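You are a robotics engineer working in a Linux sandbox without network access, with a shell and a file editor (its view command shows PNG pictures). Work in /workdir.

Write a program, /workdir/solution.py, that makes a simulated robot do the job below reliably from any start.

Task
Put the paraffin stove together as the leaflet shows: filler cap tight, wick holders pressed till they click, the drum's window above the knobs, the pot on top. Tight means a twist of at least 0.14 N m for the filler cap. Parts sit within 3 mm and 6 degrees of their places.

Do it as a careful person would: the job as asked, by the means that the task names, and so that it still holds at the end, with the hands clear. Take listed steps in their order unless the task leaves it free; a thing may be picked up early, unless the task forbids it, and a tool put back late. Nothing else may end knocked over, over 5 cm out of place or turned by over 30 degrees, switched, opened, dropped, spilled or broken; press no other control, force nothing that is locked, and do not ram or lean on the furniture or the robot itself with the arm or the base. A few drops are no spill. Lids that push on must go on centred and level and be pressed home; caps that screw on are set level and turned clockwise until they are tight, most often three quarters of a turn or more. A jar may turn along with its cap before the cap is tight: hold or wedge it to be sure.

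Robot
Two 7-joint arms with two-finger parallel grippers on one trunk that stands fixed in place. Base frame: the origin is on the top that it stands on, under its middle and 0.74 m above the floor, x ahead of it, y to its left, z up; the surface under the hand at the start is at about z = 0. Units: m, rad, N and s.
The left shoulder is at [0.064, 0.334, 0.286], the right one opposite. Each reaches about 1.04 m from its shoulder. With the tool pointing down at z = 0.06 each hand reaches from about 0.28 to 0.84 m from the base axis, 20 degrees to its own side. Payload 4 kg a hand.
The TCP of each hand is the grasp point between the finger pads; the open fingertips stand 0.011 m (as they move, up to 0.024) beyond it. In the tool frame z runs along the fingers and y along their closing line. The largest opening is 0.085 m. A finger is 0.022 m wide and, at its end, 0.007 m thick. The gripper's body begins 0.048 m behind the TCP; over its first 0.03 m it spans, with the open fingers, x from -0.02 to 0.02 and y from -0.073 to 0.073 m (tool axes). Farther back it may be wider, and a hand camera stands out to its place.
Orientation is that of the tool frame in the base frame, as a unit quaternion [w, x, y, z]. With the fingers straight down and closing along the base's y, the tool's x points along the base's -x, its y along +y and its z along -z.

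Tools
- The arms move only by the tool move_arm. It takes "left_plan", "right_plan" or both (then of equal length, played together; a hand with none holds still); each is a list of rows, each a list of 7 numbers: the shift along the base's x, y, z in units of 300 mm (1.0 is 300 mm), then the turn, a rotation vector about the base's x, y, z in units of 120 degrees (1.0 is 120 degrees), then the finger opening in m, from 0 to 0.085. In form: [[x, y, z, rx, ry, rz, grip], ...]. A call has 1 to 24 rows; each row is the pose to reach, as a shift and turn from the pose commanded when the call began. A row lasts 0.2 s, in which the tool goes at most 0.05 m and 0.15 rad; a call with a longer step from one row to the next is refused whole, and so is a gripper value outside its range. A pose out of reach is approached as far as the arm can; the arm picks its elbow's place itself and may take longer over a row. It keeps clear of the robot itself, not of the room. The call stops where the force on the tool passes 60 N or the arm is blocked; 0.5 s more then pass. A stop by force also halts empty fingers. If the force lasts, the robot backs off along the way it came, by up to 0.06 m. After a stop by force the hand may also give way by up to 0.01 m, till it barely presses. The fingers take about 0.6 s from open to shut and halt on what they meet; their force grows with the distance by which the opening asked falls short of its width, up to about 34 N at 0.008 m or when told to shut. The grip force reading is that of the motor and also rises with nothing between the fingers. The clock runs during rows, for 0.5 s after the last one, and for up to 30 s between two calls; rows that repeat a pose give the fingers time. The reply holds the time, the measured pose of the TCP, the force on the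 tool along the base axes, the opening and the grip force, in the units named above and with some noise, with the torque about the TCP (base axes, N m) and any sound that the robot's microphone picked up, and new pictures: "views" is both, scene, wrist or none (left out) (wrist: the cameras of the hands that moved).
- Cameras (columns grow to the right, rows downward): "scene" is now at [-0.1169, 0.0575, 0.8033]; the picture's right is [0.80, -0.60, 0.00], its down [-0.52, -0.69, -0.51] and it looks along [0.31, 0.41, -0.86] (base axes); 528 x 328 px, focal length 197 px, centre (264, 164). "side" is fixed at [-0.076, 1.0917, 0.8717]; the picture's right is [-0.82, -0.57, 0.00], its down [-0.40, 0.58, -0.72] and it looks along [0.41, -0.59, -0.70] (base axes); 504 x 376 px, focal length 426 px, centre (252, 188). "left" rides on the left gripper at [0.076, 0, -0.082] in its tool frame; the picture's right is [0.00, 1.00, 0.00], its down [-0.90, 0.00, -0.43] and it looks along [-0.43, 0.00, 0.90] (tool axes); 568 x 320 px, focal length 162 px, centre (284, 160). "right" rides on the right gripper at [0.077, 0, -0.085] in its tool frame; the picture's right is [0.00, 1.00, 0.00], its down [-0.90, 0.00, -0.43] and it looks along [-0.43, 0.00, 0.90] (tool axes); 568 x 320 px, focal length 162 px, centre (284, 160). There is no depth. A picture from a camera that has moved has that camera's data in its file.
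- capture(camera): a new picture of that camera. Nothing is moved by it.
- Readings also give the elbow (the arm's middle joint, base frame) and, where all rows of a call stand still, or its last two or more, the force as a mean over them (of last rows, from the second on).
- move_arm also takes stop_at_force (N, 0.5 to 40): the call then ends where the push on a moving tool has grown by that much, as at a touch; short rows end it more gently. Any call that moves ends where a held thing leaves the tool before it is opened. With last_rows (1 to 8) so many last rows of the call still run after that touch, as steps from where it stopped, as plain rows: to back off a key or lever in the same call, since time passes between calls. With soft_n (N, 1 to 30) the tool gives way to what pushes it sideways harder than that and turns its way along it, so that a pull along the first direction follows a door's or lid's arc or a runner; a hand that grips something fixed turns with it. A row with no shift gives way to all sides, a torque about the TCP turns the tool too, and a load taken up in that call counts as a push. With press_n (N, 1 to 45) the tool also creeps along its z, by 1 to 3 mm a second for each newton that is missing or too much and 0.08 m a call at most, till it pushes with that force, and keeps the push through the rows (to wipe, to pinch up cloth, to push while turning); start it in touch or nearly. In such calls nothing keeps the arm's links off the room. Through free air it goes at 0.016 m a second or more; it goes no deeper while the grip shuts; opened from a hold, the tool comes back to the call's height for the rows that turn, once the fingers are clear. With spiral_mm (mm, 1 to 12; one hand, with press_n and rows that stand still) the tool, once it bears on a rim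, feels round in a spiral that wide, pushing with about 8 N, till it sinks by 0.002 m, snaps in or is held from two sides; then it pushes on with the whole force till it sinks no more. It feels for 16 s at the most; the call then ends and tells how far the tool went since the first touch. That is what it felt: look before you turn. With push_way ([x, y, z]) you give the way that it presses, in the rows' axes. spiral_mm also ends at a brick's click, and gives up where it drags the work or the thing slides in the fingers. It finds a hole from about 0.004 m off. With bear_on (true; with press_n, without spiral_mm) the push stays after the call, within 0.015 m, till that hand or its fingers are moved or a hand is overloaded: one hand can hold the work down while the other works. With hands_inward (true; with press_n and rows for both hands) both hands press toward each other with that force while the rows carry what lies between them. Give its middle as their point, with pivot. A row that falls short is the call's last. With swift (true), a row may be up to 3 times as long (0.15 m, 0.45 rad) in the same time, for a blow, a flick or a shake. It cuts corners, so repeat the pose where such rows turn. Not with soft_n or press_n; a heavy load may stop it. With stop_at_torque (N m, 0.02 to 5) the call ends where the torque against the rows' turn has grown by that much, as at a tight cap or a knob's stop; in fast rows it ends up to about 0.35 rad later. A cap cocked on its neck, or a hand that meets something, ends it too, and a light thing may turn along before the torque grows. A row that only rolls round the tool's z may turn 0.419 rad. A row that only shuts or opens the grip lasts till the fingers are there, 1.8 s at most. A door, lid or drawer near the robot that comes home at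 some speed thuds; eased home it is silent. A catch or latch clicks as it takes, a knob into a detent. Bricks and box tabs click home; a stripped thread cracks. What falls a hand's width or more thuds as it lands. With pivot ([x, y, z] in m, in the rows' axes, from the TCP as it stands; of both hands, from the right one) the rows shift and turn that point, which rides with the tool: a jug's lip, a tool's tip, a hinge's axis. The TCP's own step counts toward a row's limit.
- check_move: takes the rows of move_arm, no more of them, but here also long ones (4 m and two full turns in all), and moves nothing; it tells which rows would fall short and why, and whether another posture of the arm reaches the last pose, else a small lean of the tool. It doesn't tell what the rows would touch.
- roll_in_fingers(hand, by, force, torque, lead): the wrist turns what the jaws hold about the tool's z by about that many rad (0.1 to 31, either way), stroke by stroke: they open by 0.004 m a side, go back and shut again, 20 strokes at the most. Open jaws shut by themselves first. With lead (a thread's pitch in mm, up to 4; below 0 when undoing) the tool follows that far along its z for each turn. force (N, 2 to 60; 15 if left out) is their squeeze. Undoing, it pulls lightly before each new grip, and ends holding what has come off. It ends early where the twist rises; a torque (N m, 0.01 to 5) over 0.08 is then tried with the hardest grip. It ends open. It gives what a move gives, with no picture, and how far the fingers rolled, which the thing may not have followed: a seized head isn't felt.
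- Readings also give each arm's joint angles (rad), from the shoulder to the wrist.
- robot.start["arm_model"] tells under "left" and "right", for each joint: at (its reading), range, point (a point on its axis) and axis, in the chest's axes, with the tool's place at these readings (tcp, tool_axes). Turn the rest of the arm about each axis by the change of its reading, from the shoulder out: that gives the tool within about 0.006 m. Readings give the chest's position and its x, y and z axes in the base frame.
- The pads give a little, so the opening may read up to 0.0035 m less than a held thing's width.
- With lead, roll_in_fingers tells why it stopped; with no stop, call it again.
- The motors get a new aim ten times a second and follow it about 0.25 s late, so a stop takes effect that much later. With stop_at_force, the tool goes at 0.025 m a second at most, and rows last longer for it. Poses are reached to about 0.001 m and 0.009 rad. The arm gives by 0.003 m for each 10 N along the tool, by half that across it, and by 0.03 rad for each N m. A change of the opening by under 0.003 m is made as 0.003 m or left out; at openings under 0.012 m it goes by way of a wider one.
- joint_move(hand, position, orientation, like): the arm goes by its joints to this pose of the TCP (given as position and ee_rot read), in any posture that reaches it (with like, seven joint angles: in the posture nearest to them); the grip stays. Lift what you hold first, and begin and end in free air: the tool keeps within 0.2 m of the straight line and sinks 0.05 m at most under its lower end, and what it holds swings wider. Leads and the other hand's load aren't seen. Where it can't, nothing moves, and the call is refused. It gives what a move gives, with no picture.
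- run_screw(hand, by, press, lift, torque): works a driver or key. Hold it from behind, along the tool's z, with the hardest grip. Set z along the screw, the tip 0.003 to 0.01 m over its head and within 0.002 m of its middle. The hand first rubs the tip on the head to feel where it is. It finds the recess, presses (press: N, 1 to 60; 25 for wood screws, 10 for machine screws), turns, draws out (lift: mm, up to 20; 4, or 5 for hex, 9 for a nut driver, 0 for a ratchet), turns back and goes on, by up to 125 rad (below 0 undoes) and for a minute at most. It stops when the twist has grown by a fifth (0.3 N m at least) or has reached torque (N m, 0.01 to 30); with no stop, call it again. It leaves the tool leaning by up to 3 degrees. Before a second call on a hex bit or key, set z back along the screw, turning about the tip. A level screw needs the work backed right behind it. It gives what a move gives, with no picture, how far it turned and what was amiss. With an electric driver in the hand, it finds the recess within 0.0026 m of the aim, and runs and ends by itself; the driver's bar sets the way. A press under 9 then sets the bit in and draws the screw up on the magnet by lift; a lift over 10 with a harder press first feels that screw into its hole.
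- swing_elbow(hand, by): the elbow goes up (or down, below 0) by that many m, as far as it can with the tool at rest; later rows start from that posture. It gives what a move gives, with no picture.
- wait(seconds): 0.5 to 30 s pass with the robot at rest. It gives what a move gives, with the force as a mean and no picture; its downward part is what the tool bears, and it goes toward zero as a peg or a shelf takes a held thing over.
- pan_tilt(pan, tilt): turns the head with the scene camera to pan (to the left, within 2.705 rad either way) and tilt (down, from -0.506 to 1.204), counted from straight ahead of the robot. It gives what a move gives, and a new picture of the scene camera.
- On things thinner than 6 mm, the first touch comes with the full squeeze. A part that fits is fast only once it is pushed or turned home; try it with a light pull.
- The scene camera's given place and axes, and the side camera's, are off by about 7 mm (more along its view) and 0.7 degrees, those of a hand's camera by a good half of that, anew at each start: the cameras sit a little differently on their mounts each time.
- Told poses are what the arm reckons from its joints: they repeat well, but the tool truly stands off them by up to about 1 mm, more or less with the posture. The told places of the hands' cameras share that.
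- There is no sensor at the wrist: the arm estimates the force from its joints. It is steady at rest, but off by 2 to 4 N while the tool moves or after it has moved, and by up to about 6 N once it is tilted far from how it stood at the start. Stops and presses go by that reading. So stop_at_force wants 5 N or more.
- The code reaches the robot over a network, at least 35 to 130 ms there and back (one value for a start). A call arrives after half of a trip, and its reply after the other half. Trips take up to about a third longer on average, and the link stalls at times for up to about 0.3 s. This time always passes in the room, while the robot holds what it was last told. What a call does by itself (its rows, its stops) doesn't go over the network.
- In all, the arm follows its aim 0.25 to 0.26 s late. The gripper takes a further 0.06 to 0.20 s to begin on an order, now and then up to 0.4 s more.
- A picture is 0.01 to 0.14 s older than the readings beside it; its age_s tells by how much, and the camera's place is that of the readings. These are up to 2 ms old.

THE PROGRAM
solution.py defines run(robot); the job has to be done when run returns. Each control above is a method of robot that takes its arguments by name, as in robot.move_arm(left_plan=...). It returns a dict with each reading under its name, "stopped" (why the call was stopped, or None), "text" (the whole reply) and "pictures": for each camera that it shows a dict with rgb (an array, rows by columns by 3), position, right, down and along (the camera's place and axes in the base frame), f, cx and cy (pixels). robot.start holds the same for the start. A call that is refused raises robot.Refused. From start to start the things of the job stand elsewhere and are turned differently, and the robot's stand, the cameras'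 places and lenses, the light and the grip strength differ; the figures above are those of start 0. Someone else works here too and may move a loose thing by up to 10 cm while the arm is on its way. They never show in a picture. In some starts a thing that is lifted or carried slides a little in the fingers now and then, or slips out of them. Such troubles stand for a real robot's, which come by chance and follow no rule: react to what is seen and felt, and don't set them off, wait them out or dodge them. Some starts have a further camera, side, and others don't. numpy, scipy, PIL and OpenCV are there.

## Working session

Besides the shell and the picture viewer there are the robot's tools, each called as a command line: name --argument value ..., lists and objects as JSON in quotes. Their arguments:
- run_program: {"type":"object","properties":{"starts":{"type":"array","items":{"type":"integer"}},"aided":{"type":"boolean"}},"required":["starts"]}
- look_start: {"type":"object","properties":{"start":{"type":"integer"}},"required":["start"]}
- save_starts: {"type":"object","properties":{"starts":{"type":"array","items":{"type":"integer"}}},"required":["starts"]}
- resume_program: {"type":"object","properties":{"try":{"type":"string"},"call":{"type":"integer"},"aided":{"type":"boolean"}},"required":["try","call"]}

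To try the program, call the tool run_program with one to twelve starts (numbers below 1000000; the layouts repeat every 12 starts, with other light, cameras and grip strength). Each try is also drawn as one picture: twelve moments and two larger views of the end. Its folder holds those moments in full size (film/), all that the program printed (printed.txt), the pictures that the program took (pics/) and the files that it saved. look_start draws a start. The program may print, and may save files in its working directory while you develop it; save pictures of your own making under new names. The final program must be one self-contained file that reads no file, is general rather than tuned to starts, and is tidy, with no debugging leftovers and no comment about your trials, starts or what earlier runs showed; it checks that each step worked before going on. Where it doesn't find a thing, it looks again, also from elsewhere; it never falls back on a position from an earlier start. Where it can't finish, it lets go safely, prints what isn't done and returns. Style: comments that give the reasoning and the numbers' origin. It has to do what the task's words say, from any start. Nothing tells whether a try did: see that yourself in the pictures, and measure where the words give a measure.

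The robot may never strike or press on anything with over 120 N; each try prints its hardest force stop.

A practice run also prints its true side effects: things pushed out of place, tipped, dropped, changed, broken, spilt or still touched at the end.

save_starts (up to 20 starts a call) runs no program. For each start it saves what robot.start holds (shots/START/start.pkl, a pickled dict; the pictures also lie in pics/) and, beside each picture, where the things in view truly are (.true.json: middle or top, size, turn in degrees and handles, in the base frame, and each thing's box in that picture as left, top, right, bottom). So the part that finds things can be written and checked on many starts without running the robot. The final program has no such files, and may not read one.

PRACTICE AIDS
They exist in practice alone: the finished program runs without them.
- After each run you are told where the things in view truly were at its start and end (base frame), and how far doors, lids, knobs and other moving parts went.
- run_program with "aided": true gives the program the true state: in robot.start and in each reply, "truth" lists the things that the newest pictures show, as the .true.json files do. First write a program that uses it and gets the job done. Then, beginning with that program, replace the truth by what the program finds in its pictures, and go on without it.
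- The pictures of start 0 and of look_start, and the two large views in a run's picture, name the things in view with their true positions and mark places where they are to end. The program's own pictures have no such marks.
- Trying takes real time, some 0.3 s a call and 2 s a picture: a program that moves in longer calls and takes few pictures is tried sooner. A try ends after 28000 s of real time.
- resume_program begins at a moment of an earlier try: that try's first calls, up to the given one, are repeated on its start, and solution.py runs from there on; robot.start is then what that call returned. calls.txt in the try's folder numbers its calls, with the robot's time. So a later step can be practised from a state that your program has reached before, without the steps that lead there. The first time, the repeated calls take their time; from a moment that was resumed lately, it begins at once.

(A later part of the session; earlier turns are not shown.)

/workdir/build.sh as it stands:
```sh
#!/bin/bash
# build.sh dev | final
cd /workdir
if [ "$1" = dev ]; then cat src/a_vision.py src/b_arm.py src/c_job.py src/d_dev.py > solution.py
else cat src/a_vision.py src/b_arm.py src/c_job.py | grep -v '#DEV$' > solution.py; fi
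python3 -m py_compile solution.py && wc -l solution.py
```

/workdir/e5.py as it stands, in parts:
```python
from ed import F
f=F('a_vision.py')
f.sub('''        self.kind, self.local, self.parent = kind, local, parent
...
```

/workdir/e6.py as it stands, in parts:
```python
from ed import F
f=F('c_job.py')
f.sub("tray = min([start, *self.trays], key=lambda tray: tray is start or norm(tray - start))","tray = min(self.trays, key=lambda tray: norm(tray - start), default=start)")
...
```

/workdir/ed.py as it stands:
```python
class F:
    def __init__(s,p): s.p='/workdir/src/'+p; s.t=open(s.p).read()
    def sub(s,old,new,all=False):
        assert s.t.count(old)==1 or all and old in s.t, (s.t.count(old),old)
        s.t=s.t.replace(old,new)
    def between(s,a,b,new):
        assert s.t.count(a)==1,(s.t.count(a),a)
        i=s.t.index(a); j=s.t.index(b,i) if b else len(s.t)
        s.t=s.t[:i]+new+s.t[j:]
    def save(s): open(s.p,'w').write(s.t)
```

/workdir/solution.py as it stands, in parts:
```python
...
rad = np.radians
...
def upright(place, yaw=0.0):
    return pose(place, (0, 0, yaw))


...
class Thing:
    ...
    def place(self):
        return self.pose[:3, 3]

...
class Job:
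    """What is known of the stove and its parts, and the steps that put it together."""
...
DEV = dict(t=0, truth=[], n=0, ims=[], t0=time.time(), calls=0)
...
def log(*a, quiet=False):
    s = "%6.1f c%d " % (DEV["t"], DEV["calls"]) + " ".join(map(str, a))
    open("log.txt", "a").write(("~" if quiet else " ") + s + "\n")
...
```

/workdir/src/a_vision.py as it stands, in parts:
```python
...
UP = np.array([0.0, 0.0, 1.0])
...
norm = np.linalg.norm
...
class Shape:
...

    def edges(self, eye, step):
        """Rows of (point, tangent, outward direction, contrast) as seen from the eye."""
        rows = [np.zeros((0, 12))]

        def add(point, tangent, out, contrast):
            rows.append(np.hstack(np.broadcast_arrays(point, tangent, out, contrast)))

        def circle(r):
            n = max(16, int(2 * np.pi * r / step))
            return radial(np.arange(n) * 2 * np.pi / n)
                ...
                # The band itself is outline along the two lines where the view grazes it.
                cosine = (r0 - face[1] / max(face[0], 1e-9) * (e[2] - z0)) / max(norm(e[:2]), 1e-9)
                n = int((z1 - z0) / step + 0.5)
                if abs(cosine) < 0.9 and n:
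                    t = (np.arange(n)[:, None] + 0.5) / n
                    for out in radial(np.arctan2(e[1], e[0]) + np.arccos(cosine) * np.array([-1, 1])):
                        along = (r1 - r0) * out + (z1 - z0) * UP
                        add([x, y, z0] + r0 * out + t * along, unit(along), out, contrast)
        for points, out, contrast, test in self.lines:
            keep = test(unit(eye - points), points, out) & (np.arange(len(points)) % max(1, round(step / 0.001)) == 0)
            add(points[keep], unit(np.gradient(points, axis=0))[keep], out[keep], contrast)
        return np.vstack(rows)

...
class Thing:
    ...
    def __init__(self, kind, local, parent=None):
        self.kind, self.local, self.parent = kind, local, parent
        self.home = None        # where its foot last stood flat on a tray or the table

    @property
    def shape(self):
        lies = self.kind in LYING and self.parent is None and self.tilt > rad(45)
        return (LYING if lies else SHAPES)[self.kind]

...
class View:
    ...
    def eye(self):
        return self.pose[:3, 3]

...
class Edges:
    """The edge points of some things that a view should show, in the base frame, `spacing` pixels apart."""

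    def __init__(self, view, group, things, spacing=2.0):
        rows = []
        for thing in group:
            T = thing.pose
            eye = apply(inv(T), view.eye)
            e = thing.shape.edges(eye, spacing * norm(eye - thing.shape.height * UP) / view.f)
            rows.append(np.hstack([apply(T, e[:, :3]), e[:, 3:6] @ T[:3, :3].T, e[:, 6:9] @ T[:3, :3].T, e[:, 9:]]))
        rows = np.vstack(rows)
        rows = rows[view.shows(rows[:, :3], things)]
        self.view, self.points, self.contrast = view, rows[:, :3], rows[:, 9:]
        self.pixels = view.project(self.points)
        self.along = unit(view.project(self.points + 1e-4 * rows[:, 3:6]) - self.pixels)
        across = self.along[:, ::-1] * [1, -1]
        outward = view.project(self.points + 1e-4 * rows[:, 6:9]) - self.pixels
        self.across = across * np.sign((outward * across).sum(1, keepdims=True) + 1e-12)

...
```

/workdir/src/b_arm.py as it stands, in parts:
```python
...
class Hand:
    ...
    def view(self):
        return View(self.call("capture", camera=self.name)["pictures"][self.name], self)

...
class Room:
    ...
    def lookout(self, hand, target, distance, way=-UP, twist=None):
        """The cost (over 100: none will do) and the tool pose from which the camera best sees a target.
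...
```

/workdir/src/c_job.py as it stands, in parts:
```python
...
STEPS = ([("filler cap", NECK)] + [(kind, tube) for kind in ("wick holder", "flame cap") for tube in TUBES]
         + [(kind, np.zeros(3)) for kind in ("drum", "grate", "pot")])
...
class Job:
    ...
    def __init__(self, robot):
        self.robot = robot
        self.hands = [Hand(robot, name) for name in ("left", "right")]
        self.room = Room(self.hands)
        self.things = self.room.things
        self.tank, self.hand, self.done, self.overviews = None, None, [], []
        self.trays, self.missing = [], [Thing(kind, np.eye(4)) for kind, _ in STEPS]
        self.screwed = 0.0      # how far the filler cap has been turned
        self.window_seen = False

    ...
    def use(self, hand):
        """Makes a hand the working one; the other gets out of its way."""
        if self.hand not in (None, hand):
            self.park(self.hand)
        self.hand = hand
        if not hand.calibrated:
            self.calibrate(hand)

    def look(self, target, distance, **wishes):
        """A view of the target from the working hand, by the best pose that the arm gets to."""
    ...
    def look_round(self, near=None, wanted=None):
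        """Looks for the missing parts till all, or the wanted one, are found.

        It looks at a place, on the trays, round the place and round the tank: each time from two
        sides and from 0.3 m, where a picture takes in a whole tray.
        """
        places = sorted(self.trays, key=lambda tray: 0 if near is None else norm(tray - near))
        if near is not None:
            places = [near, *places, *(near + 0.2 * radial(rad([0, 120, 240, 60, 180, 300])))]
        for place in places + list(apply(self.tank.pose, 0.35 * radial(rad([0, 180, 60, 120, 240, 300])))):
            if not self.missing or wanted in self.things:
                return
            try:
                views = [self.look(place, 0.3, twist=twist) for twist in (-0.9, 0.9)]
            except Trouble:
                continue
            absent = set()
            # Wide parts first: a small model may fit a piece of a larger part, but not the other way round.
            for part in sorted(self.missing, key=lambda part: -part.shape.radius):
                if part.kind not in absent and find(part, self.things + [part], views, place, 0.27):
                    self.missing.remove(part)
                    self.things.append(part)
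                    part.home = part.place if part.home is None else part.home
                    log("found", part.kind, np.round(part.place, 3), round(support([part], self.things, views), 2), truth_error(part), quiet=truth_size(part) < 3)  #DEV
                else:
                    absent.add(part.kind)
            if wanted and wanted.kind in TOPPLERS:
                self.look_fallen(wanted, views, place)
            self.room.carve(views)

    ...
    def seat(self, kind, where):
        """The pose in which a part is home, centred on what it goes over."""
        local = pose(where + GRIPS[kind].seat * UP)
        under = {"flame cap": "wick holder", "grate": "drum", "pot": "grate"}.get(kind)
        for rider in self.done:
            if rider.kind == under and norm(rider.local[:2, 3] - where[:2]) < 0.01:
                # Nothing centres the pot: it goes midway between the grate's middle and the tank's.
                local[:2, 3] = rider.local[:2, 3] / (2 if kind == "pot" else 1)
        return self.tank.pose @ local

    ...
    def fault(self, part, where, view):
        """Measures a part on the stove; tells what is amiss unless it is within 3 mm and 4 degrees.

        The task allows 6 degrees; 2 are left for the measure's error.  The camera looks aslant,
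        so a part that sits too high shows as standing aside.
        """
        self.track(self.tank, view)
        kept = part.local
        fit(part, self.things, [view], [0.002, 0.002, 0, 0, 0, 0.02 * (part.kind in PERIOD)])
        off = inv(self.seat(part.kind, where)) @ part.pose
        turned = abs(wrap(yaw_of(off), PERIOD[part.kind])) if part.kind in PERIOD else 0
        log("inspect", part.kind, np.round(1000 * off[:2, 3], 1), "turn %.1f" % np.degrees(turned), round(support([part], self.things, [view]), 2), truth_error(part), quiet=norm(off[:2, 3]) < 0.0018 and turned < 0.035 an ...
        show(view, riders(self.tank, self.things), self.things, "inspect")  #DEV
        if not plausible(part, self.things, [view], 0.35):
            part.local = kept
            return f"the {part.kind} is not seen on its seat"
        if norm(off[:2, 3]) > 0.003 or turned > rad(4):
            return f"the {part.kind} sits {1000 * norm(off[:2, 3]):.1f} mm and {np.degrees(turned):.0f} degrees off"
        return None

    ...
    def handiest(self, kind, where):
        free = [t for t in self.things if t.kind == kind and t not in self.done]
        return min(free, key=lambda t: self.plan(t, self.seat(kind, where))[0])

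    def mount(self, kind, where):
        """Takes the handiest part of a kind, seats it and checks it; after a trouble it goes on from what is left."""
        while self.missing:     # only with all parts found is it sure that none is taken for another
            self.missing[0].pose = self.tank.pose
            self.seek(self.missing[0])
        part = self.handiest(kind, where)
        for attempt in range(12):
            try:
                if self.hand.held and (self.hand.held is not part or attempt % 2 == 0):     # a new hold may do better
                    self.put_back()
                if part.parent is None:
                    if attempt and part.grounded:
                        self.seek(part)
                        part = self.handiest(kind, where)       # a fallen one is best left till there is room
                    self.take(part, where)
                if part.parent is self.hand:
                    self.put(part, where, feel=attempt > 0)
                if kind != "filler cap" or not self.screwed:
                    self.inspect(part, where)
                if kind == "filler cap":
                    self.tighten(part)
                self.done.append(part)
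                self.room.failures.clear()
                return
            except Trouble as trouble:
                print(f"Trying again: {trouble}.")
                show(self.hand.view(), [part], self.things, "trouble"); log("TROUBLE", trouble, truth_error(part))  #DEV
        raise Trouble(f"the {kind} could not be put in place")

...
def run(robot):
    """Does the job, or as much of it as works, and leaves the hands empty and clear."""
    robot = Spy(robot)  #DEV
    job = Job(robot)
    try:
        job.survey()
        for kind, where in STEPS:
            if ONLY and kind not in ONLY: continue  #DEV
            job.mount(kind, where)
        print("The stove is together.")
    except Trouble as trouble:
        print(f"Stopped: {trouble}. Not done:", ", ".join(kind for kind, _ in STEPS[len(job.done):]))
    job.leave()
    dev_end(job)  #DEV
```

```bash
cd /workdir && python3 - <<'E'
from ed import F
f=F('a_vision.py')
f.sub('''    def edges(self, eye, step):
        """Rows of (point, tangent, outward direction, contrast) as seen from the eye."""''','''    def edges(self, eye, step, with_lines):
        """Rows of (point, tangent, outward direction, contrast) as seen from the eye."""''')
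f.sub('''        for points, out, contrast, test in self.lines:
''','''        for points, out, contrast, test in self.lines if with_lines else ():
''')
f.sub('''    """The edge points of some things that a view should show, in the base frame, `spacing` pixels apart."""
''','''    """The edge points of some things that a view should show, in the base frame, `spacing` pixels apart.

    A rider's window or spokes count only once its turn on the tank has been checked.  Else they
    would turn the tank's model along, and the check would compare the part with itself.
    """
''')
f.sub('''            e = thing.shape.edges(eye, spacing * norm(eye - thing.shape.height * UP) / view.f)
''','''            step = spacing * norm(eye - thing.shape.height * UP) / view.f
            e = thing.shape.edges(eye, step, thing is group[0] or thing.checked)
''')
f.sub('''        self.home = None        # where its foot last stood flat on a tray or the table
''','''        self.home = None        # where its foot last stood flat on a tray or the table
        self.checked = False    # whether it has been found to sit right on the stove
''')
f.save()
f=F('c_job.py')
f.sub('''                self.done.append(part)
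''','''                part.checked = True
''')
f.sub('''        self.tank, self.hand, self.done, self.overviews = None, None, [], []''','''        self.tank, self.hand, self.overviews = None, None, []''')
f.sub('''        for rider in self.done:
            if rider.kind == under and norm(rider.local[:2, 3] - where[:2]) < 0.01:''','''        for rider in self.things:
            if rider.checked and rider.kind == under and norm(rider.local[:2, 3] - where[:2]) < 0.01:''')
f.sub('''t.kind == kind and t not in self.done]''','''t.kind == kind and not t.checked]''')
f.sub('''        print(f"Stopped: {trouble}. Not done:", ", ".join(kind for kind, _ in STEPS[len(job.done):]))''','''        done = sum(thing.checked for thing in job.things)
        print(f"Stopped: {trouble}. Not done:", ", ".join(kind for kind, _ in STEPS[done:]))''')
f.save()
E
grep -n "\.done\|\.edges(" src/*.py x_*.py; cat src/d_dev.py | cut -c1-220; cat x_pot.py
```

```text
src/a_vision.py:489:            e = thing.shape.edges(eye, step, thing is group[0] or thing.checked)


# ---------------------------------------------------------------- DEV ONLY
import pickle, time, os
DEV = dict(t=0, truth=[], n=0, ims=[], t0=time.time(), calls=0)
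np.set_printoptions(suppress=True, linewidth=200, legacy="1.25")
def log(*a, quiet=False):
    s = "%6.1f c%d " % (DEV["t"], DEV["calls"]) + " ".join(map(str, a))
    open("log.txt", "a").write(("~" if quiet else " ") + s + "\n")
class Spy:
    def __init__(s, r): s.r, s.start, s.Refused = r, r.start, r.Refused
    def __getattr__(s, name):
        def f(**k):
            DEV["calls"] += 1
            rep = getattr(s.r, name)(**k)
            DEV["t"] = rep.get("time", DEV["t"])
            open("replies.txt", "a").write("== c%d %s %s\n%s\n" % (DEV["calls"], name, {a: b for a, b in k.items() if "plan" not in a}, rep["text"]))
            if rep.get("truth"): DEV["truth"] = rep["truth"]
            if rep.get("heard"): log("HEARD", rep["heard"], quiet="press_n" in k and rep["heard"] in ("snap", ["snap"]))
            if name == "check_move" and "in reach" not in rep["text"]: log("CHECK", rep["text"][:300].replace("\n", "; "))
            return rep
        return f
def log_move(h, goal, options):
    r = h.reply; e = 1000 * (h.pose - goal)[:3, 3]
    odd = bool(r["stopped"]) and not options or (not options and norm(e) > 3)
    log("move", h.name[0], np.round(h.pose[:3, 3], 3), "err", np.round(e, 1), "F", r[h.name + "_contact_force"], "gap", h.gap, "q", np.round(h.joints, 1), "dq %.2f" % np.abs(wrap(h.joints - h.posture(h.pose)[2])).max(), 
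def truth_error(t):
    c = apply(t.pose, np.array([0.033, -0.0066, 0.039]) if t.kind == "tank" else t.shape.height / 2 * UP)
    L = [x for x in DEV["truth"] if x["name"].endswith(t.kind)]
    if not L: return ""
    x = min(L, key=lambda x: norm(c - x["centre"]))
    DEV["x"] = x
    return "T%s" % np.round(1000 * (c - x["centre"]), 1) + (" yaw %.1f" % np.degrees(wrap(yaw_of(t.pose) - rad(x["yaw"]), PERIOD[t.kind])) if t.kind in PERIOD else "") + (" tilt %s" % x["tilt"] if x["tilt"] else "")
def truth_size(t):
    if not truth_error(t): return 0
    c = apply(t.pose, np.array([0.033, -0.0066, 0.039]) if t.kind == "tank" else t.shape.height / 2 * UP)
    return max(1000 * norm(c - DEV["x"]["centre"]), DEV["x"]["tilt"] / 1.5)
def truth_local(t):
    return "L%s" % np.round(1000 * apply(inv(t.parent.pose), np.array(DEV["x"]["centre"])), 1) if truth_error(t) else ""
def truth_yaw(t):
    return "yaw %s z %s" % (DEV["x"]["yaw"], DEV["x"]["foot_top_z"][0]) if truth_error(t) else ""
def show(view, group, things, tag):
    DEV["n"] += 1; s = 2
    im = cv2.resize(np.clip(255 * (view.rgb / 255) ** 0.85, 0, 255).astype(np.uint8)[:, :, ::-1], None, fx=s, fy=s, interpolation=cv2.INTER_CUBIC)
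    e = Edges(view, group, things, spacing=3)
    if len(e.points):
        o, g = e.match(2.5)
        for u, a, b in zip(e.pixels, o, g):
            cv2.circle(im, tuple(np.round(((u + 0.5) * s - 0.5) * 16).astype(int)), 12, (0, 0, 255) if abs(a) < 0.9 and b > 7 else (255, 0, 255), -1, cv2.LINE_AA, 4)
    os.makedirs("o", exist_ok=True)
    name = "o/%03d_%s" % (DEV["n"], tag.replace(" ", ""))
    cv2.imwrite(name + ".jpg", im); log("pic", name, quiet=True)
    pickle.dump(dict(rgb=view.rgb.astype(np.float16), f=view.f, centre=view.centre, base=view.base, mount=view.hand.mount, open=view.open > 0.5, gap=view.hand.gap,
        things=[(t.kind, t.pose, "hand" if isinstance(t.parent, Hand) else t.parent and "tank", t in group) for t in things], truth=DEV["truth"]), open(name + ".pkl", "wb"))
def show_map(job):
    h = job.room.heights; im = cv2.applyColorMap((h / 0.3 * 255).astype(np.uint8), cv2.COLORMAP_VIRIDIS); im = cv2.resize(im, None, fx=3, fy=3, interpolation=0)
    for t in job.things:
        for x, y, _, r, _, _ in t.shape.solids:
            p = (apply(t.pose, np.array([x, y, 0])) - job.room.CORNER) / 0.01 * 3; cv2.circle(im, (int(p[1]), int(p[0])), int(r * 300), (0, 0, 255), 1)
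    cv2.imwrite("map.png", im[::-1, ::-1])
def dev_end(job):
    log("END real %.0f s, cpu %.0f s" % (time.time() - DEV["t0"], time.process_time()))

import random
def spill(job, part):
    hand = job.hand
    a = rad(random.uniform(68, 85))
    base = hand.pose
    goals = np.array([pose(base[:3, 3]) @ pose(turn=a * radial(w)) @ pose(turn=turn_of(base)) for w in yaw_of(base @ pose(turn=(0, np.pi, 0))) + rad([0, 180, 20, -20, 160, 200])])
    for dz in (-0.07, -0.05, -0.03):
        c = job.room.cost(hand, raised(goals, dz), 0.06, 0.05) + np.random.uniform(0, 3, len(goals))
        if c.min() < 12: break
    g = raised(goals[c.argmin()], dz)
    log("SPILL", part.kind, round(np.degrees(a)), dz, round(c.min(), 1))
    if c.min() > 14: raise Trouble("no spill here")
    job.room.go(hand, raised(g, 0.05))
    hand.move(line(hand.pose, g), stop_at_force=12)
    held, hand.held = hand.held, None
    hand.grip(OPEN); hand.rise(0.07); hand.held = held
    hand.grip(0)
_put_back = Job.put_back
def put_back(job, berth=None):
    part = job.hand.held
    v = job.hand.view(); show(v, [part], job.things, "lifted"); log("lifted", round(np.degrees(part.tilt)), "slant", round(np.degrees(np.arccos(-job.hand.pose[2, 2]))), truth_error(part))
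    _put_back(job, berth)
Job.put_back = put_back
_lower = Hand.lower
def lower(hand, goal):
    if hand.held:
        hand.view(); log("before lower", round(np.degrees(hand.held.tilt)), "slant", round(np.degrees(np.arccos(-hand.pose[2, 2]))), truth_error(hand.held))
    return _lower(hand, goal)
Hand.lower = lower
def run(robot):
    robot = Spy(robot)
    job = Job(robot)
    job.survey()
    job.things[:] = job.things
    part = [t for t in job.things if t.kind == "pot"][0]
    for n in range(8):
        try:
            if n: job.seek(part)
            job.take(part, np.zeros(3))
            spill(job, part)
        except Trouble as t:
            print(t); log("TROUBLE", t)
            if job.hand.held: _put_back(job)
    job.leave()
```

```bash
cd /workdir && cat > x_yaw.py <<'E'

ONLY = ("filler cap", "drum", "grate", "pot")
ERRS = [[5, -7], [-5, 12], [25, -6], [-90, 7], [180, 5], [-4.5, 4.5]]
_seat = Job.seat
_put = Job.put
def put(job, part, where, feel):
    if "errs" not in DEV:
        DEV["errs"] = list(ERRS[int(1000 * abs(job.tank.place[1])) % 6])
    if part.kind == "drum" and DEV["errs"]:
        e = DEV["errs"].pop(0)
        log("WRONG BY", e)
        part.local = part.local @ upright((0, 0, 0), rad(e))
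    _put(job, part, where, feel)
Job.put = put
E
./build.sh dev && cat x_yaw.py >> solution.py
```

```text
2059 solution.py
```

run_program --starts '[0,1,2,4,5,6]' --aided true

```text
start 0: the program ran to its end; ended at 436 s after 259 calls; force stops 0; side effects: none; picture: runs/037_start0/film.png
truly, at the start (base frame, m): stove tank middle [0.342, 0.464, 0.039], turned -102.0 degrees; flame cap middle [0.311, 0.225, 0.034], turned -93.0 degrees; flame cap middle [0.307, 0.156, 0.034], turned -93.0 degrees; flame cap middle [0.303, 0.086, 0.034], turned -93.0 degrees; stove drum middle [0.426, 0.844, 0.061], turned -38.0 degrees; pot grate middle [0.291, 0.737, 0.017], turned -88.0 degrees; stone dizi pot middle [0.405, 0.108, 0.06], turned -93.0 degrees; wick holder middle [0.236, 0.229, 0.024], turned -93.0 degrees; wick holder middle [0.232, 0.16, 0.024], turned -93.0 degrees; wick holder middle [0.229, 0.09, 0.024], turned -93.0 degrees; filler cap middle [0.26, 0.031, 0.017], turned -93.0 degrees; right stove tray middle [0.361, 0.129, 0.007], turned -93.0 degrees; yellow t-shirt middle [0.201, -0.159, 0.033], its own corners (two of the hem, then the upper outer ends) [[0.137, -0.154, 0.001], [0.175, -0.164, 0.001], [0.226, -0.252, 0.001], [0.151, -0.08, 0.001]], the middle of its top edge [0.298, -0.175, 0.002], 22% lying open; stove leaflet middle [0.662, 0.355, 0.133], turned -89.0 degrees
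truly, at the end (base frame, m): stove tank middle [0.342, 0.464, 0.039], turned -102.0 degrees; flame cap middle [0.311, 0.225, 0.034], turned -93.0 degrees; flame cap middle [0.307, 0.156, 0.034], turned -93.0 degrees; flame cap middle [0.303, 0.086, 0.034], turned -93.0 degrees; stove drum middle [0.357, 0.495, 0.105], turned -102.0 degrees; pot grate middle [0.357, 0.495, 0.162], turned -103.0 degrees; stone dizi pot middle [0.357, 0.495, 0.227], turned -36.0 degrees; wick holder middle [0.236, 0.229, 0.024], turned -93.0 degrees; wick holder middle [0.232, 0.16, 0.024], turned -93.0 degrees; wick holder middle [0.229, 0.09, 0.024], turned -93.0 degrees; filler cap middle [0.329, 0.371, 0.073], turned 154.0 degrees; left stove tray middle [0.38, 0.79, 0.007], turned -88.0 degrees; folded red t-shirt middle [0.151, -0.54, 0.01], turned -91.0 degrees
Trying again: the drum sits 0.7 mm and 26 degrees off.
Trying again: the drum sits 0.6 mm and 6 degrees off.
The stove is together.

start 1: the program ran to its end; ended at 845 s after 438 calls; force stops 0; side effects: none; picture: runs/037_start1/film.png
truly, at the start (base frame, m): stove tank middle [0.307, 0.464, 0.039], turned -95.0 degrees; flame cap middle [0.301, 0.219, 0.034], turned -89.0 degrees; flame cap middle [0.302, 0.149, 0.034], turned -89.0 degrees; flame cap middle [0.303, 0.079, 0.034], turned -89.0 degrees; stove drum middle [0.392, 0.842, 0.061], turned -33.0 degrees; pot grate middle [0.268, 0.723, 0.017], turned -83.0 degrees; stone dizi pot middle [0.403, 0.108, 0.06], turned -89.0 degrees; wick holder middle [0.226, 0.218, 0.024], turned -89.0 degrees; wick holder middle [0.227, 0.148, 0.024], turned -89.0 degrees; wick holder middle [0.228, 0.078, 0.024], turned -89.0 degrees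; filler cap middle [0.264, 0.021, 0.017], turned -89.0 degrees; stove leaflet middle [0.66, 0.4, 0.133], turned -91.0 degrees; right stove tray middle [0.358, 0.126, 0.007], turned -89.0 degrees; left stove tray middle [0.351, 0.785, 0.007], turned -83.0 degrees; yellow t-shirt middle [0.201, -0.159, 0.033], its own corners (two of the hem, then the upper outer ends) [[0.137, -0.154, 0.001], [0.175, -0.164, 0.001], [0.226, -0.252, 0.001], [0.151, -0.08, 0.001]], the middle of its top edge [0.298, -0.175, 0.002], 22% lying open
truly, at the end (base frame, m): stove tank middle [0.307, 0.464, 0.039], turned -95.0 degrees; flame cap middle [0.301, 0.219, 0.034], turned -89.0 degrees; flame cap middle [0.302, 0.149, 0.034], turned -89.0 degrees; flame cap middle [0.303, 0.079, 0.034], turned -89.0 degrees; stove drum middle [0.317, 0.495, 0.105], turned -96.0 degrees; pot grate middle [0.318, 0.495, 0.162], turned -95.0 degrees; stone dizi pot middle [0.316, 0.495, 0.227], turned -25.0 degrees; wick holder middle [0.226, 0.218, 0.024], turned -89.0 degrees; wick holder middle [0.227, 0.148, 0.024], turned -89.0 degrees; wick holder middle [0.228, 0.078, 0.024], turned -89.0 degrees; filler cap middle [0.307, 0.37, 0.073], turned 156.0 degrees; left stove tray middle [0.351, 0.785, 0.007], turned -83.0 degrees; folded red t-shirt middle [0.151, -0.54, 0.01], turned -91.0 degrees
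Trying again: the drum sits 1.9 mm and 179 degrees off.
Trying again: the drum sits 1.9 mm and 6 degrees off.
The stove is together.

start 2: the program ran to its end; ended at 514 s after 298 calls; force stops 0; side effects: none; picture: runs/037_start2/film.png
truly, at the start (base frame, m): stove tank middle [0.266, 0.004, 0.039], turned -106.0 degrees; flame cap middle [0.273, -0.226, 0.034], turned -92.0 degrees; flame cap middle [0.27, -0.295, 0.034], turned -92.0 degrees; flame cap middle [0.268, -0.365, 0.034], turned -92.0 degrees; stove drum middle [0.378, 0.405, 0.061], turned -44.0 degrees; pot grate middle [0.232, 0.313, 0.017], turned -94.0 degrees; stone dizi pot middle [0.369, -0.341, 0.06], turned -92.0 degrees; wick holder middle [0.198, -0.223, 0.024], turned -92.0 degrees; wick holder middle [0.196, -0.293, 0.024], turned -92.0 degrees; wick holder middle [0.193, -0.362, 0.024], turned -92.0 degrees; filler cap middle [0.226, -0.421, 0.017], turned -92.0 degrees; stove leaflet middle [0.629, -0.036, 0.133], turned -90.0 degrees; right stove tray middle [0.325, -0.32, 0.007], turned -92.0 degrees; yellow t-shirt middle [0.152, -0.609, 0.033], its own corners (two of the hem, then the upper outer ends) [[0.087, -0.604, 0.001], [0.125, -0.613, 0.001], [0.176, -0.702, 0.001], [0.102, -0.53, 0.001]], the middle of its top edge [0.248, -0.625, 0.002], 22% lying open
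truly, at the end (base frame, m): stove tank middle [0.266, 0.004, 0.039], turned -106.0 degrees; flame cap middle [0.273, -0.226, 0.034], turned -92.0 degrees; flame cap middle [0.27, -0.295, 0.034], turned -92.0 degrees; flame cap middle [0.268, -0.365, 0.034], turned -92.0 degrees; stove drum middle [0.282, 0.033, 0.105], turned -105.0 degrees; pot grate middle [0.282, 0.033, 0.162], turned -106.0 degrees; stone dizi pot middle [0.281, 0.032, 0.227], turned -28.0 degrees; wick holder middle [0.198, -0.223, 0.024], turned -92.0 degrees; wick holder middle [0.196, -0.293, 0.024], turned -92.0 degrees; wick holder middle [0.193, -0.362, 0.024], turned -92.0 degrees; filler cap middle [0.248, -0.088, 0.073], turned 166.0 degrees; yellow t-shirt middle [0.152, -0.609, 0.033], its own corners (two of the hem, then the upper outer ends) [[0.087, -0.604, 0.001], [0.125, -0.613, 0.001], [0.176, -0.702, 0.001], [0.102, -0.53, 0.001]], the middle of its top edge [0.248, -0.625, 0.002], 22% lying open
Trying again: the drum sits 0.6 mm and 25 degrees off.
Trying again: the drum sits 1.0 mm and 7 degrees off.
The stove is together.

start 4: the program ran to its end; ended at 542 s after 316 calls; force stops 0; side effects: none; picture: runs/037_start4/film.png
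truly, at the start (base frame, m): stove tank middle [0.51, 0.004, 0.039], turned 169.0 degrees; flame cap middle [0.294, 0.035, 0.034], turned -179.0 degrees; flame cap middle [0.224, 0.034, 0.034], turned -179.0 degrees; flame cap middle [0.155, 0.032, 0.034], turned -179.0 degrees; stove drum middle [0.884, -0.12, 0.061], turned -143.0 degrees; pot grate middle [0.814, 0.038, 0.017], turned 167.0 degrees; stone dizi pot middle [0.185, -0.067, 0.06], turned -179.0 degrees; wick holder middle [0.293, 0.11, 0.024], turned -179.0 degrees; wick holder middle [0.223, 0.108, 0.024], turned -179.0 degrees; wick holder middle [0.153, 0.107, 0.024], turned -179.0 degrees; filler cap middle [0.096, 0.071, 0.017], turned -179.0 degrees; stove leaflet middle [0.41, -0.328, 0.133], turned -180.0 degrees; right stove tray middle [0.202, -0.022, 0.007], turned -179.0 degrees
truly, at the end (base frame, m): stove tank middle [0.51, 0.004, 0.039], turned 169.0 degrees; flame cap middle [0.294, 0.035, 0.034], turned -179.0 degrees; flame cap middle [0.224, 0.034, 0.034], turned -179.0 degrees; flame cap middle [0.155, 0.032, 0.034], turned -179.0 degrees; stove drum middle [0.541, -0.009, 0.105], turned 170.0 degrees; pot grate middle [0.541, -0.008, 0.162], turned 170.0 degrees; stone dizi pot middle [0.541, -0.009, 0.227], turned 161.0 degrees; wick holder middle [0.293, 0.11, 0.024], turned -179.0 degrees; wick holder middle [0.223, 0.109, 0.024], turned -179.0 degrees; wick holder middle [0.153, 0.107, 0.024], turned -179.0 degrees; filler cap middle [0.417, 0.014, 0.073], turned 30.0 degrees
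Trying again: the drum sits 0.8 mm and 179 degrees off.
Trying again: the drum sits 0.5 mm and 5 degrees off.
The stove is together.

start 5: the program ran to its end; ended at 347 s after 187 calls; force stops 0; side effects: none; picture: runs/037_start5/film.png
truly, at the start (base frame, m): stove tank middle [0.31, 0.429, 0.039], turned -92.0 degrees; flame cap middle [0.302, 0.175, 0.034], turned -93.0 degrees; flame cap middle [0.297, 0.105, 0.034], turned -93.0 degrees; flame cap middle [0.293, 0.035, 0.034], turned -93.0 degrees; stove drum middle [0.409, 0.788, 0.061], turned -36.0 degrees; pot grate middle [0.278, 0.676, 0.017], turned -86.0 degrees; stone dizi pot middle [0.395, 0.057, 0.06], turned -93.0 degrees; wick holder middle [0.227, 0.179, 0.024], turned -93.0 degrees; wick holder middle [0.223, 0.109, 0.024], turned -93.0 degrees; wick holder middle [0.218, 0.04, 0.024], turned -93.0 degrees; filler cap middle [0.25, -0.02, 0.017], turned -93.0 degrees; right stove tray middle [0.351, 0.079, 0.007], turned -93.0 degrees; left stove tray middle [0.364, 0.733, 0.007], turned -86.0 degrees; stove leaflet middle [0.659, 0.352, 0.133], turned -88.0 degrees; yellow t-shirt middle [0.201, -0.209, 0.033], its own corners (two of the hem, then the upper outer ends) [[0.137, -0.204, 0.001], [0.175, -0.214, 0.001], [0.226, -0.302, 0.001], [0.151, -0.13, 0.001]], the middle of its top edge [0.298, -0.225, 0.002], 22% lying open
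truly, at the end (base frame, m): stove tank middle [0.31, 0.429, 0.039], turned -92.0 degrees; flame cap middle [0.302, 0.175, 0.034], turned -93.0 degrees; flame cap middle [0.297, 0.105, 0.034], turned -93.0 degrees; flame cap middle [0.293, 0.035, 0.034], turned -93.0 degrees; stove drum middle [0.319, 0.461, 0.105], turned -88.0 degrees; pot grate middle [0.32, 0.461, 0.162], turned -92.0 degrees; stone dizi pot middle [0.32, 0.46, 0.227], turned -26.0 degrees; wick holder middle [0.227, 0.179, 0.024], turned -93.0 degrees; wick holder middle [0.223, 0.109, 0.024], turned -93.0 degrees; wick holder middle [0.218, 0.04, 0.024], turned -93.0 degrees; filler cap middle [0.315, 0.335, 0.073], turned 144.0 degrees; left stove tray middle [0.364, 0.733, 0.007], turned -86.0 degrees; folded red t-shirt middle [0.151, -0.59, 0.01], turned -91.0 degrees
The stove is together.

start 6: the program ran to its end; ended at 474 s after 266 calls; force stops 0; side effects: none; picture: runs/037_start6/film.png
truly, at the start (base frame, m): stove tank middle [0.301, 0.457, 0.039], turned -80.0 degrees; flame cap middle [0.307, 0.218, 0.034], turned -87.0 degrees; flame cap middle [0.311, 0.148, 0.034], turned -87.0 degrees; flame cap middle [0.314, 0.078, 0.034], turned -87.0 degrees; stove drum middle [0.453, 0.824, 0.061], turned -43.0 degrees; pot grate middle [0.311, 0.727, 0.017], turned -93.0 degrees; stone dizi pot middle [0.413, 0.111, 0.06], turned -87.0 degrees; wick holder middle [0.232, 0.214, 0.024], turned -87.0 degrees; wick holder middle [0.236, 0.144, 0.024], turned -87.0 degrees; wick holder middle [0.239, 0.075, 0.024], turned -87.0 degrees; filler cap middle [0.277, 0.019, 0.017], turned -87.0 degrees; left stove tray middle [0.403, 0.774, 0.007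], turned -93.0 degrees; right stove tray middle [0.367, 0.128, 0.007], turned -87.0 degrees; stove leaflet middle [0.666, 0.396, 0.133], turned -91.0 degrees; yellow t-shirt middle [0.201, -0.159, 0.033], its own corners (two of the hem, then the upper outer ends) [[0.137, -0.154, 0.001], [0.175, -0.164, 0.001], [0.226, -0.252, 0.001], [0.151, -0.08, 0.001]], the middle of its top edge [0.298, -0.175, 0.002], 22% lying open
truly, at the end (base frame, m): stove tank middle [0.302, 0.457, 0.039], turned -79.0 degrees; flame cap middle [0.307, 0.218, 0.034], turned -87.0 degrees; flame cap middle [0.311, 0.148, 0.034], turned -87.0 degrees; flame cap middle [0.314, 0.078, 0.034], turned -87.0 degrees; stove drum middle [0.304, 0.491, 0.105], turned -80.0 degrees; pot grate middle [0.304, 0.491, 0.162], turned -138.0 degrees; stone dizi pot middle [0.303, 0.491, 0.227], turned -26.0 degrees; wick holder middle [0.232, 0.214, 0.024], turned -87.0 degrees; wick holder middle [0.236, 0.144, 0.024], turned -87.0 degrees; wick holder middle [0.239, 0.075, 0.024], turned -87.0 degrees; filler cap middle [0.326, 0.367, 0.073], turned 154.0 degrees; left stove tray middle [0.403, 0.774, 0.007], turned -93.0 degrees; folded red t-shirt middle [0.151, -0.54, 0.01], turned -91.0 degrees
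Trying again: the drum sits 1.8 mm and 179 degrees off.
Trying again: the drum sits 0.4 mm and 5 degrees off.
The stove is together.
```

```bash
cd /workdir && for s in 0 1 2 4 5 6; do echo "--- $s"; grep -E "WRONG|inspect drum|LOST|TROUBLE" runs/037_start$s/log.txt | sed -E 's/ +/ /g; s/\[ /[/g' | cut -c1-150; done; echo; grep -E "WRONG|window|LOST|TROUBLE|found|UNWIND|examine" runs/037_start1/log.txt | grep -v pic | sed -E 's/ +/ /g; s/\[ /[/g' | cut -c1-120 | tail -50
```

```text
--- 0
 271.3 c146 WRONG BY 25
 294.7 c160 inspect drum [-0.1 0.7] turn 26.3 0.93 T[-0.4 -0.7 0. ] yaw -0.2
 302.8 c163 inspect drum [-0.2 0.6] turn 26.3 0.98 T[0.1 -0.1 0. ] yaw -0.5
 302.8 c164 TROUBLE the drum sits 0.7 mm and 26 degrees off T[0.1 -0.1 0. ] yaw -0.5
 316.0 c174 WRONG BY -6
 335.1 c189 inspect drum [0. 0.8] turn 6.3 0.92 T[-0.3 -0.4 0. ] yaw 0.0
 343.0 c192 inspect drum [0. 0.6] turn 6.3 0.8 T[-0.1 0.5 0. ] yaw -0.1
 343.0 c193 TROUBLE the drum sits 0.6 mm and 6 degrees off T[-0.1 0.5 0. ] yaw -0.1
~ 372.2 c215 inspect drum [-0.6 -0.2] turn 0.8 0.92 T[0.1 -0.4 -0. ] yaw 0.4
--- 1
 628.5 c308 WRONG BY 180
 693.3 c338 inspect drum [-1.3 1.6] turn 179.0 0.62 T[0.3 0.8 0. ] yaw -0.3
 697.7 c340 inspect drum [-1. 1.6] turn 179.0 0.92 T[0.2 0.5 0. ] yaw -0.3
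 697.7 c341 TROUBLE the drum sits 1.9 mm and 179 degrees off T[0.2 0.5 0. ] yaw -0.3
 711.5 c350 WRONG BY 5
 740.2 c365 inspect drum [0.1 0.9] turn 5.5 0.78 T[-0.7 -0.5 0. ] yaw -0.2
 748.2 c368 inspect drum [-0.7 1.8] turn 5.5 0.77 T[0.2 0.3 0. ] yaw -0.2
 748.2 c369 TROUBLE the drum sits 1.9 mm and 6 degrees off T[0.2 0.3 0. ] yaw -0.2
~ 781.0 c393 inspect drum [0.6 0.3] turn 1.3 0.82 T[-0.3 -0.5 0. ] yaw 0.1
--- 2
 329.0 c179 WRONG BY 25
 347.8 c191 inspect drum [0.5 0.2] turn 24.9 0.83 T[0.3 0.7 0. ] yaw 0.4
 353.2 c193 inspect drum [0.5 0.3] turn 24.9 0.86 T[0. -0.1 0. ] yaw 0.2
 353.2 c194 TROUBLE the drum sits 0.6 mm and 25 degrees off T[0. -0.1 0. ] yaw 0.2
 366.7 c203 WRONG BY -6
 389.2 c219 inspect drum [0.3 1.1] turn 6.5 0.85 T[0.3 0.9 0. ] yaw 0.3
 394.7 c221 inspect drum [0.5 0.9] turn 6.5 0.79 T[0.2 -0. 0. ] yaw 0.2
 394.7 c222 TROUBLE the drum sits 1.0 mm and 7 degrees off T[0.2 -0. 0. ] yaw 0.2
~ 428.0 c247 inspect drum [0.3 0. ] turn 0.4 0.87 T[0. 0.9 0. ] yaw -0.1
--- 4
 323.7 c170 WRONG BY 180
 382.9 c203 inspect drum [-0.5 -0.7] turn 178.9 0.82 T[-0.5 0.1 0. ] yaw -0.4
 387.4 c205 inspect drum [-0.7 -0.3] turn 178.9 0.82 T[-0.3 -0.4 0. ] yaw -0.7
 387.4 c206 TROUBLE the drum sits 0.8 mm and 179 degrees off T[-0.3 -0.4 0. ] yaw -0.7
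 401.6 c215 WRONG BY 5
 432.3 c237 inspect drum [-0.4 0.1] turn 4.8 0.91 T[0.7 0.2 0. ] yaw 0.4
 435.2 c239 inspect drum [-0.5 0.2] turn 4.8 0.92 T[0.7 0.2 0. ] yaw 0.2
 435.2 c240 TROUBLE the drum sits 0.5 mm and 5 degrees off T[0.7 0.2 0. ] yaw 0.2
~ 473.5 c267 inspect drum [-0.3 -0.6] turn 0.4 0.9 T[0.3 1.3 -0. ] yaw 0.2
--- 5
 265.4 c133 WRONG BY -4.5
 286.0 c146 inspect drum [0.9 0.8] turn 3.3 0.85 T[0.7 -0.8 -0. ] yaw -0.6
--- 6
 268.7 c136 WRONG BY 180
 332.6 c166 inspect drum [2. -0.1] turn 179.3 0.7 T[1.5 -0.6 -0. ] yaw 1.2
 336.6 c168 inspect drum [1.8 -0.1] turn 179.3 0.85 T[1.2 0.3 -0. ] yaw 1.4
 336.6 c169 TROUBLE the drum sits 1.8 mm and 179 degrees off T[1.2 0.3 -0. ] yaw 1.4
 349.4 c178 WRONG BY 5
 371.2 c193 inspect drum [-0.4 -0. ] turn 5.3 0.82 T[-0.5 1.3 0. ] yaw 0.7
 376.8 c195 inspect drum [-0.4 -0.1] turn 5.3 0.67 T[1.5 1.3 0. ] yaw 0.7
 376.8 c196 TROUBLE the drum sits 0.4 mm and 5 degrees off T[1.5 1.3 0. ] yaw 0.7
 408.4 c219 inspect drum [0.1 -0.3] turn 0.7 0.88 T[-1.7 0.8 0. ] yaw 1.0

~ 55.0 c27 found pot [0.403 0.108 0.006] 0.87 T[0.2 -0.3 0. ]
~ 55.0 c27 found flame cap [0.302 0.148 0.006] 0.65 T[-0.3 -0.5 -0.9]
~ 55.0 c27 found flame cap [0.304 0.078 0.006] 0.73 T[1. -0.8 -0.9]
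~ 55.0 c27 found flame cap [0.301 0.218 0.006] 0.78 T[0.2 -1.4 -0.9]
~ 55.0 c27 found wick holder [0.226 0.217 0.006] 0.82 T[-0. -1.5 0. ]
~ 55.0 c27 found wick holder [0.227 0.147 0.006] 0.8 T[0.4 -1.4 0. ]
~ 55.0 c27 found wick holder [0.229 0.077 0.006] 0.8 T[0.7 -1.3 0. ]
~ 55.0 c27 found filler cap [0.264 0.019 0.006] 0.85 T[0.2 -2.2 -0.5]
~ 106.0 c47 found grate [0.269 0.724 0.006] 0.89 T[0.7 1.1 0. ] yaw 0.3
~ 426.4 c199 found drum [0.392 0.842 0.006] 0.97 T[-0. -0.1 -0. ] yaw -61.4
 609.5 c296 window True 0.55 -33.3 T[0.2 -0.3 -0. ] yaw -0.3
 628.5 c308 WRONG BY 180
 650.8 c322 window False 0.0 75.5 T[-0.4 -0.1 0. ] yaw -9.5
 663.5 c326 window False 0.0 121.8 T[0.4 -0.2 0. ] yaw 36.8
 674.0 c329 window False 0.0 95.8 T[-0.8 0.5 0. ] yaw 10.8
 684.6 c333 window True 0.3 85.1 T[0.8 0.4 0. ] yaw 0.1
 689.2 c335 window True 0.38 83.9 T[0.3 1.1 0. ] yaw -1.1
 693.3 c337 window True 0.49 84.7 T[0.4 0.6 0. ] yaw -0.3
 697.7 c341 TROUBLE the drum sits 1.9 mm and 179 degrees off T[0.2 0.5 0. ] yaw -0.3
 711.5 c350 WRONG BY 5
 740.2 c364 window True 0.69 -100.2 T[-0.6 -0.5 0. ] yaw -0.2
 748.2 c369 TROUBLE the drum sits 1.9 mm and 6 degrees off T[0.2 0.3 0. ] yaw -0.2
 781.0 c392 window True 0.68 -96.0 T[-0.3 -0.5 0. ] yaw 0.0
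```

```bash
cd /workdir && grep -vE "move |pic |route|swing" runs/037_start1/log.txt | sed -E 's/ +/ /g; s/\[ /[/g' | cut -c1-120 | awk '$2+0>50 || $1+0>50' | sed -n 1,70p | grep -v found; ls runs/037_start1/pics | sed -n 1,40p | tr '\n' ' '; cat pm.py
```

```text
~ 51.4 c25 look [0.36 0.13 0. ] 0.3 0.1
 55.0 c27 look [0.37 0.85 0. ] 0.3 318.9
~ 55.0 c27 look [0.29 0.147 0. ] 0.3 0.1
~ 63.2 c29 look [0.29 0.147 0. ] 0.3 0.1
 66.8 c31 look [0.344 0.845 0. ] 0.3 294.6
~ 66.8 c31 look [0.606 0.298 0. ] 0.3 2.2
 74.6 c34 look [0.606 0.298 0. ] 0.3 6.8
 83.7 c38 look [0.633 0.647 0. ] 0.3 124.4
 83.7 c38 look [0.028 0.694 0. ] 0.3 12.0
 104.9 c45 look [0.028 0.694 0. ] 0.3 6.9
 106.0 c47 look [0.001 0.345 0. ] 0.3 15.5
 122.6 c51 look [0.001 0.345 0. ] 0.3 7.9
~ 123.8 c53 look [0.317 0.496 0. ] 0.3 1.0
~ 137.4 c57 look [0.317 0.496 0. ] 0.3 0.9
 139.7 c59 look [0.37 0.85 0. ] 0.3 318.9
~ 139.7 c59 look [0.36 0.13 0. ] 0.3 0.1
~ 144.8 c61 look [0.36 0.13 0. ] 0.3 0.1
~ 148.6 c63 look [0.517 0.496 0. ] 0.3 2.0
~ 154.9 c66 look [0.517 0.496 0. ] 0.3 2.3
~ 157.3 c68 look [0.217 0.669 0. ] 0.3 5.8
~ 162.0 c70 look [0.217 0.669 0. ] 0.3 3.9
~ 165.0 c73 look [0.217 0.323 0. ] 0.3 1.1
~ 169.7 c75 look [0.217 0.323 0. ] 0.3 0.1
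~ 172.1 c77 look [0.417 0.669 0. ] 0.3 5.2
~ 177.1 c79 look [0.417 0.669 0. ] 0.3 5.3
 178.2 c81 look [0.117 0.496 0. ] 0.3 6.8
~ 184.8 c84 look [0.117 0.496 0. ] 0.3 2.2
~ 186.0 c86 look [0.417 0.323 0. ] 0.3 0.1
~ 193.3 c89 look [0.417 0.323 0. ] 0.3 0.1
~ 197.1 c91 look [0.29 0.147 0. ] 0.3 0.1
~ 202.2 c93 look [0.29 0.147 0. ] 0.3 0.1
 205.9 c95 look [0.344 0.845 0. ] 0.3 294.6
~ 205.9 c95 look [0.606 0.298 0. ] 0.3 2.0
~ 212.1 c98 look [0.606 0.298 0. ] 0.3 4.0
 215.3 c101 look [0.633 0.647 0. ] 0.3 124.4
 215.3 c101 look [0.028 0.694 0. ] 0.3 12.0
 225.0 c104 look [0.028 0.694 0. ] 0.3 6.9
 227.4 c107 look [0.001 0.345 0. ] 0.3 13.6
 244.4 c111 look [0.001 0.345 0. ] 0.3 6.2
~ 245.6 c113 look [0.317 0.496 0. ] 0.3 1.0
~ 260.1 c117 look [0.317 0.496 0. ] 0.3 0.9
 262.4 c119 look [0.37 0.85 0. ] 0.3 318.9
~ 262.4 c119 look [0.36 0.13 0. ] 0.3 0.1
~ 267.6 c121 look [0.36 0.13 0. ] 0.3 0.1
~ 271.3 c123 look [0.517 0.496 0. ] 0.3 2.0
~ 278.4 c126 look [0.517 0.496 0. ] 0.3 2.3
~ 280.8 c128 look [0.217 0.669 0. ] 0.3 5.8
~ 285.6 c130 look [0.217 0.669 0. ] 0.3 3.9
~ 289.4 c133 look [0.217 0.323 0. ] 0.3 1.0
~ 294.1 c135 look [0.217 0.323 0. ] 0.3 0.1
~ 296.5 c137 look [0.417 0.669 0. ] 0.3 5.2
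~ 301.0 c139 look [0.417 0.669 0. ] 0.3 5.3
 302.1 c141 look [0.117 0.496 0. ] 0.3 6.8
~ 308.8 c144 look [0.117 0.496 0. ] 0.3 2.2
~ 309.9 c146 look [0.417 0.323 0. ] 0.3 0.1
~ 317.2 c149 look [0.417 0.323 0. ] 0.3 0.1
~ 320.9 c151 look [0.29 0.147 0. ] 0.3 0.1
~ 325.9 c153 look [0.29 0.147 0. ] 0.3 0.1
 329.6 c155 look [0.344 0.845 0. ] 0.3 294.6
~ 329.6 c155 look [0.606 0.298 0. ] 0.3 2.0
~ 336.0 c158 look [0.606 0.298 0. ] 0.3 4.0
000_left.json 000_left.png 000_right.json 000_right.png 000_scene.json 000_scene.png 000_side.json 000_side.png 010_scene.json 010_scene.png 011_scene.json 011_scene.png 019_right.json 019_right.png 022_right.json 022_right.png 025_right.json 025_right.png 027_right.json 027_right.png 030_right.json 030_right.png 032_right.json 032_right.png 035_right.json 035_right.png 038_right.json 038_right.png 040_right.json 040_right.png 044_right.json 044_right.png 049_right.json 049_right.png 060_right.json 060_right.png 062_right.json 062_right.png 068_right.json 068_right.png import sys,os,re
def pm(run):
    calls=[l.split() for l in open(run+'/calls.txt')]
    cap=[(int(c[0]),float(c[1])) for c in calls if c[3] in('capture','pan_tilt')]
    pics=sorted([p for p in os.listdir(run+'/pics') if p.endswith('png') and not p.startswith('000')],key=lambda p:int(p.split('_')[0]))
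    return list(zip(cap,pics))
if __name__=='__main__':
    a,b=int(sys.argv[2]),int(sys.argv[3])
    print(' '.join(sys.argv[1]+'/pics/'+p for (c,t),p in pm(sys.argv[1]) if a<=c<=b))
```

```bash
cd /workdir && python3 - <<'E'
from ed import F
f=F('c_job.py')
f.sub('''        sides and from 0.3 m, where a picture takes in a whole tray.
''','''        sides and from 0.3 m, where a picture takes in a whole tray.  The hands change only where the
        working one can't get a view.
''')
f.sub('''            try:
                views = [self.look(place, 0.3, twist=twist) for twist in (-0.9, 0.9)]
''','''            try:
                self.use(min(self.hands, key=lambda h: self.room.lookout(h, place, 0.3)[0] + 80 * (h is not self.hand)))
                views = [self.look(place, 0.3, twist=twist) for twist in (-0.9, 0.9)]
''')
f.sub('''unless it is within 3 mm and 4 degrees.

        The task allows 6 degrees; 2 are left for the measure's error.  The camera looks aslant,''','''unless it is within 3 mm and 3.5 degrees.

        The task allows 6 degrees; the rest is left for the measure's error.  The camera looks aslant,''')
f.sub('turned > rad(4):','turned > rad(3.5):')
f.save()
E
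./build.sh dev; awk 'length>120' src/*.py | grep -v "DEV" | grep -v "^ *\(log\|if name\|return \"T\|im = \|cv2\|pickle\|h = job\|p = \)"; for r in runs/036_*; do echo $r $(grep -c "look \[" $r/log.txt) $(grep " look " $r/log.txt | awk '$NF>100' | wc -l) $(grep "mount" $r/log.txt | awk '{print $1}' | tr '\n' ' '); done
```

```text
2061 solution.py
runs/036_start11 17 0 52.4 ~ 309.1
runs/036_start15 11 0 46.3 ~
runs/036_start63 11 0 42.4 ~
runs/036_start77 14 0 47.1 ~
runs/036_start79 25 0 50.4 ~ 317.9
runs/036_start82 11 0 47.2 ~
runs/036_start83 22 0 52.7 ~ ~ 338.4
runs/036_start86 17 0 54.8 ~ 324.1
```

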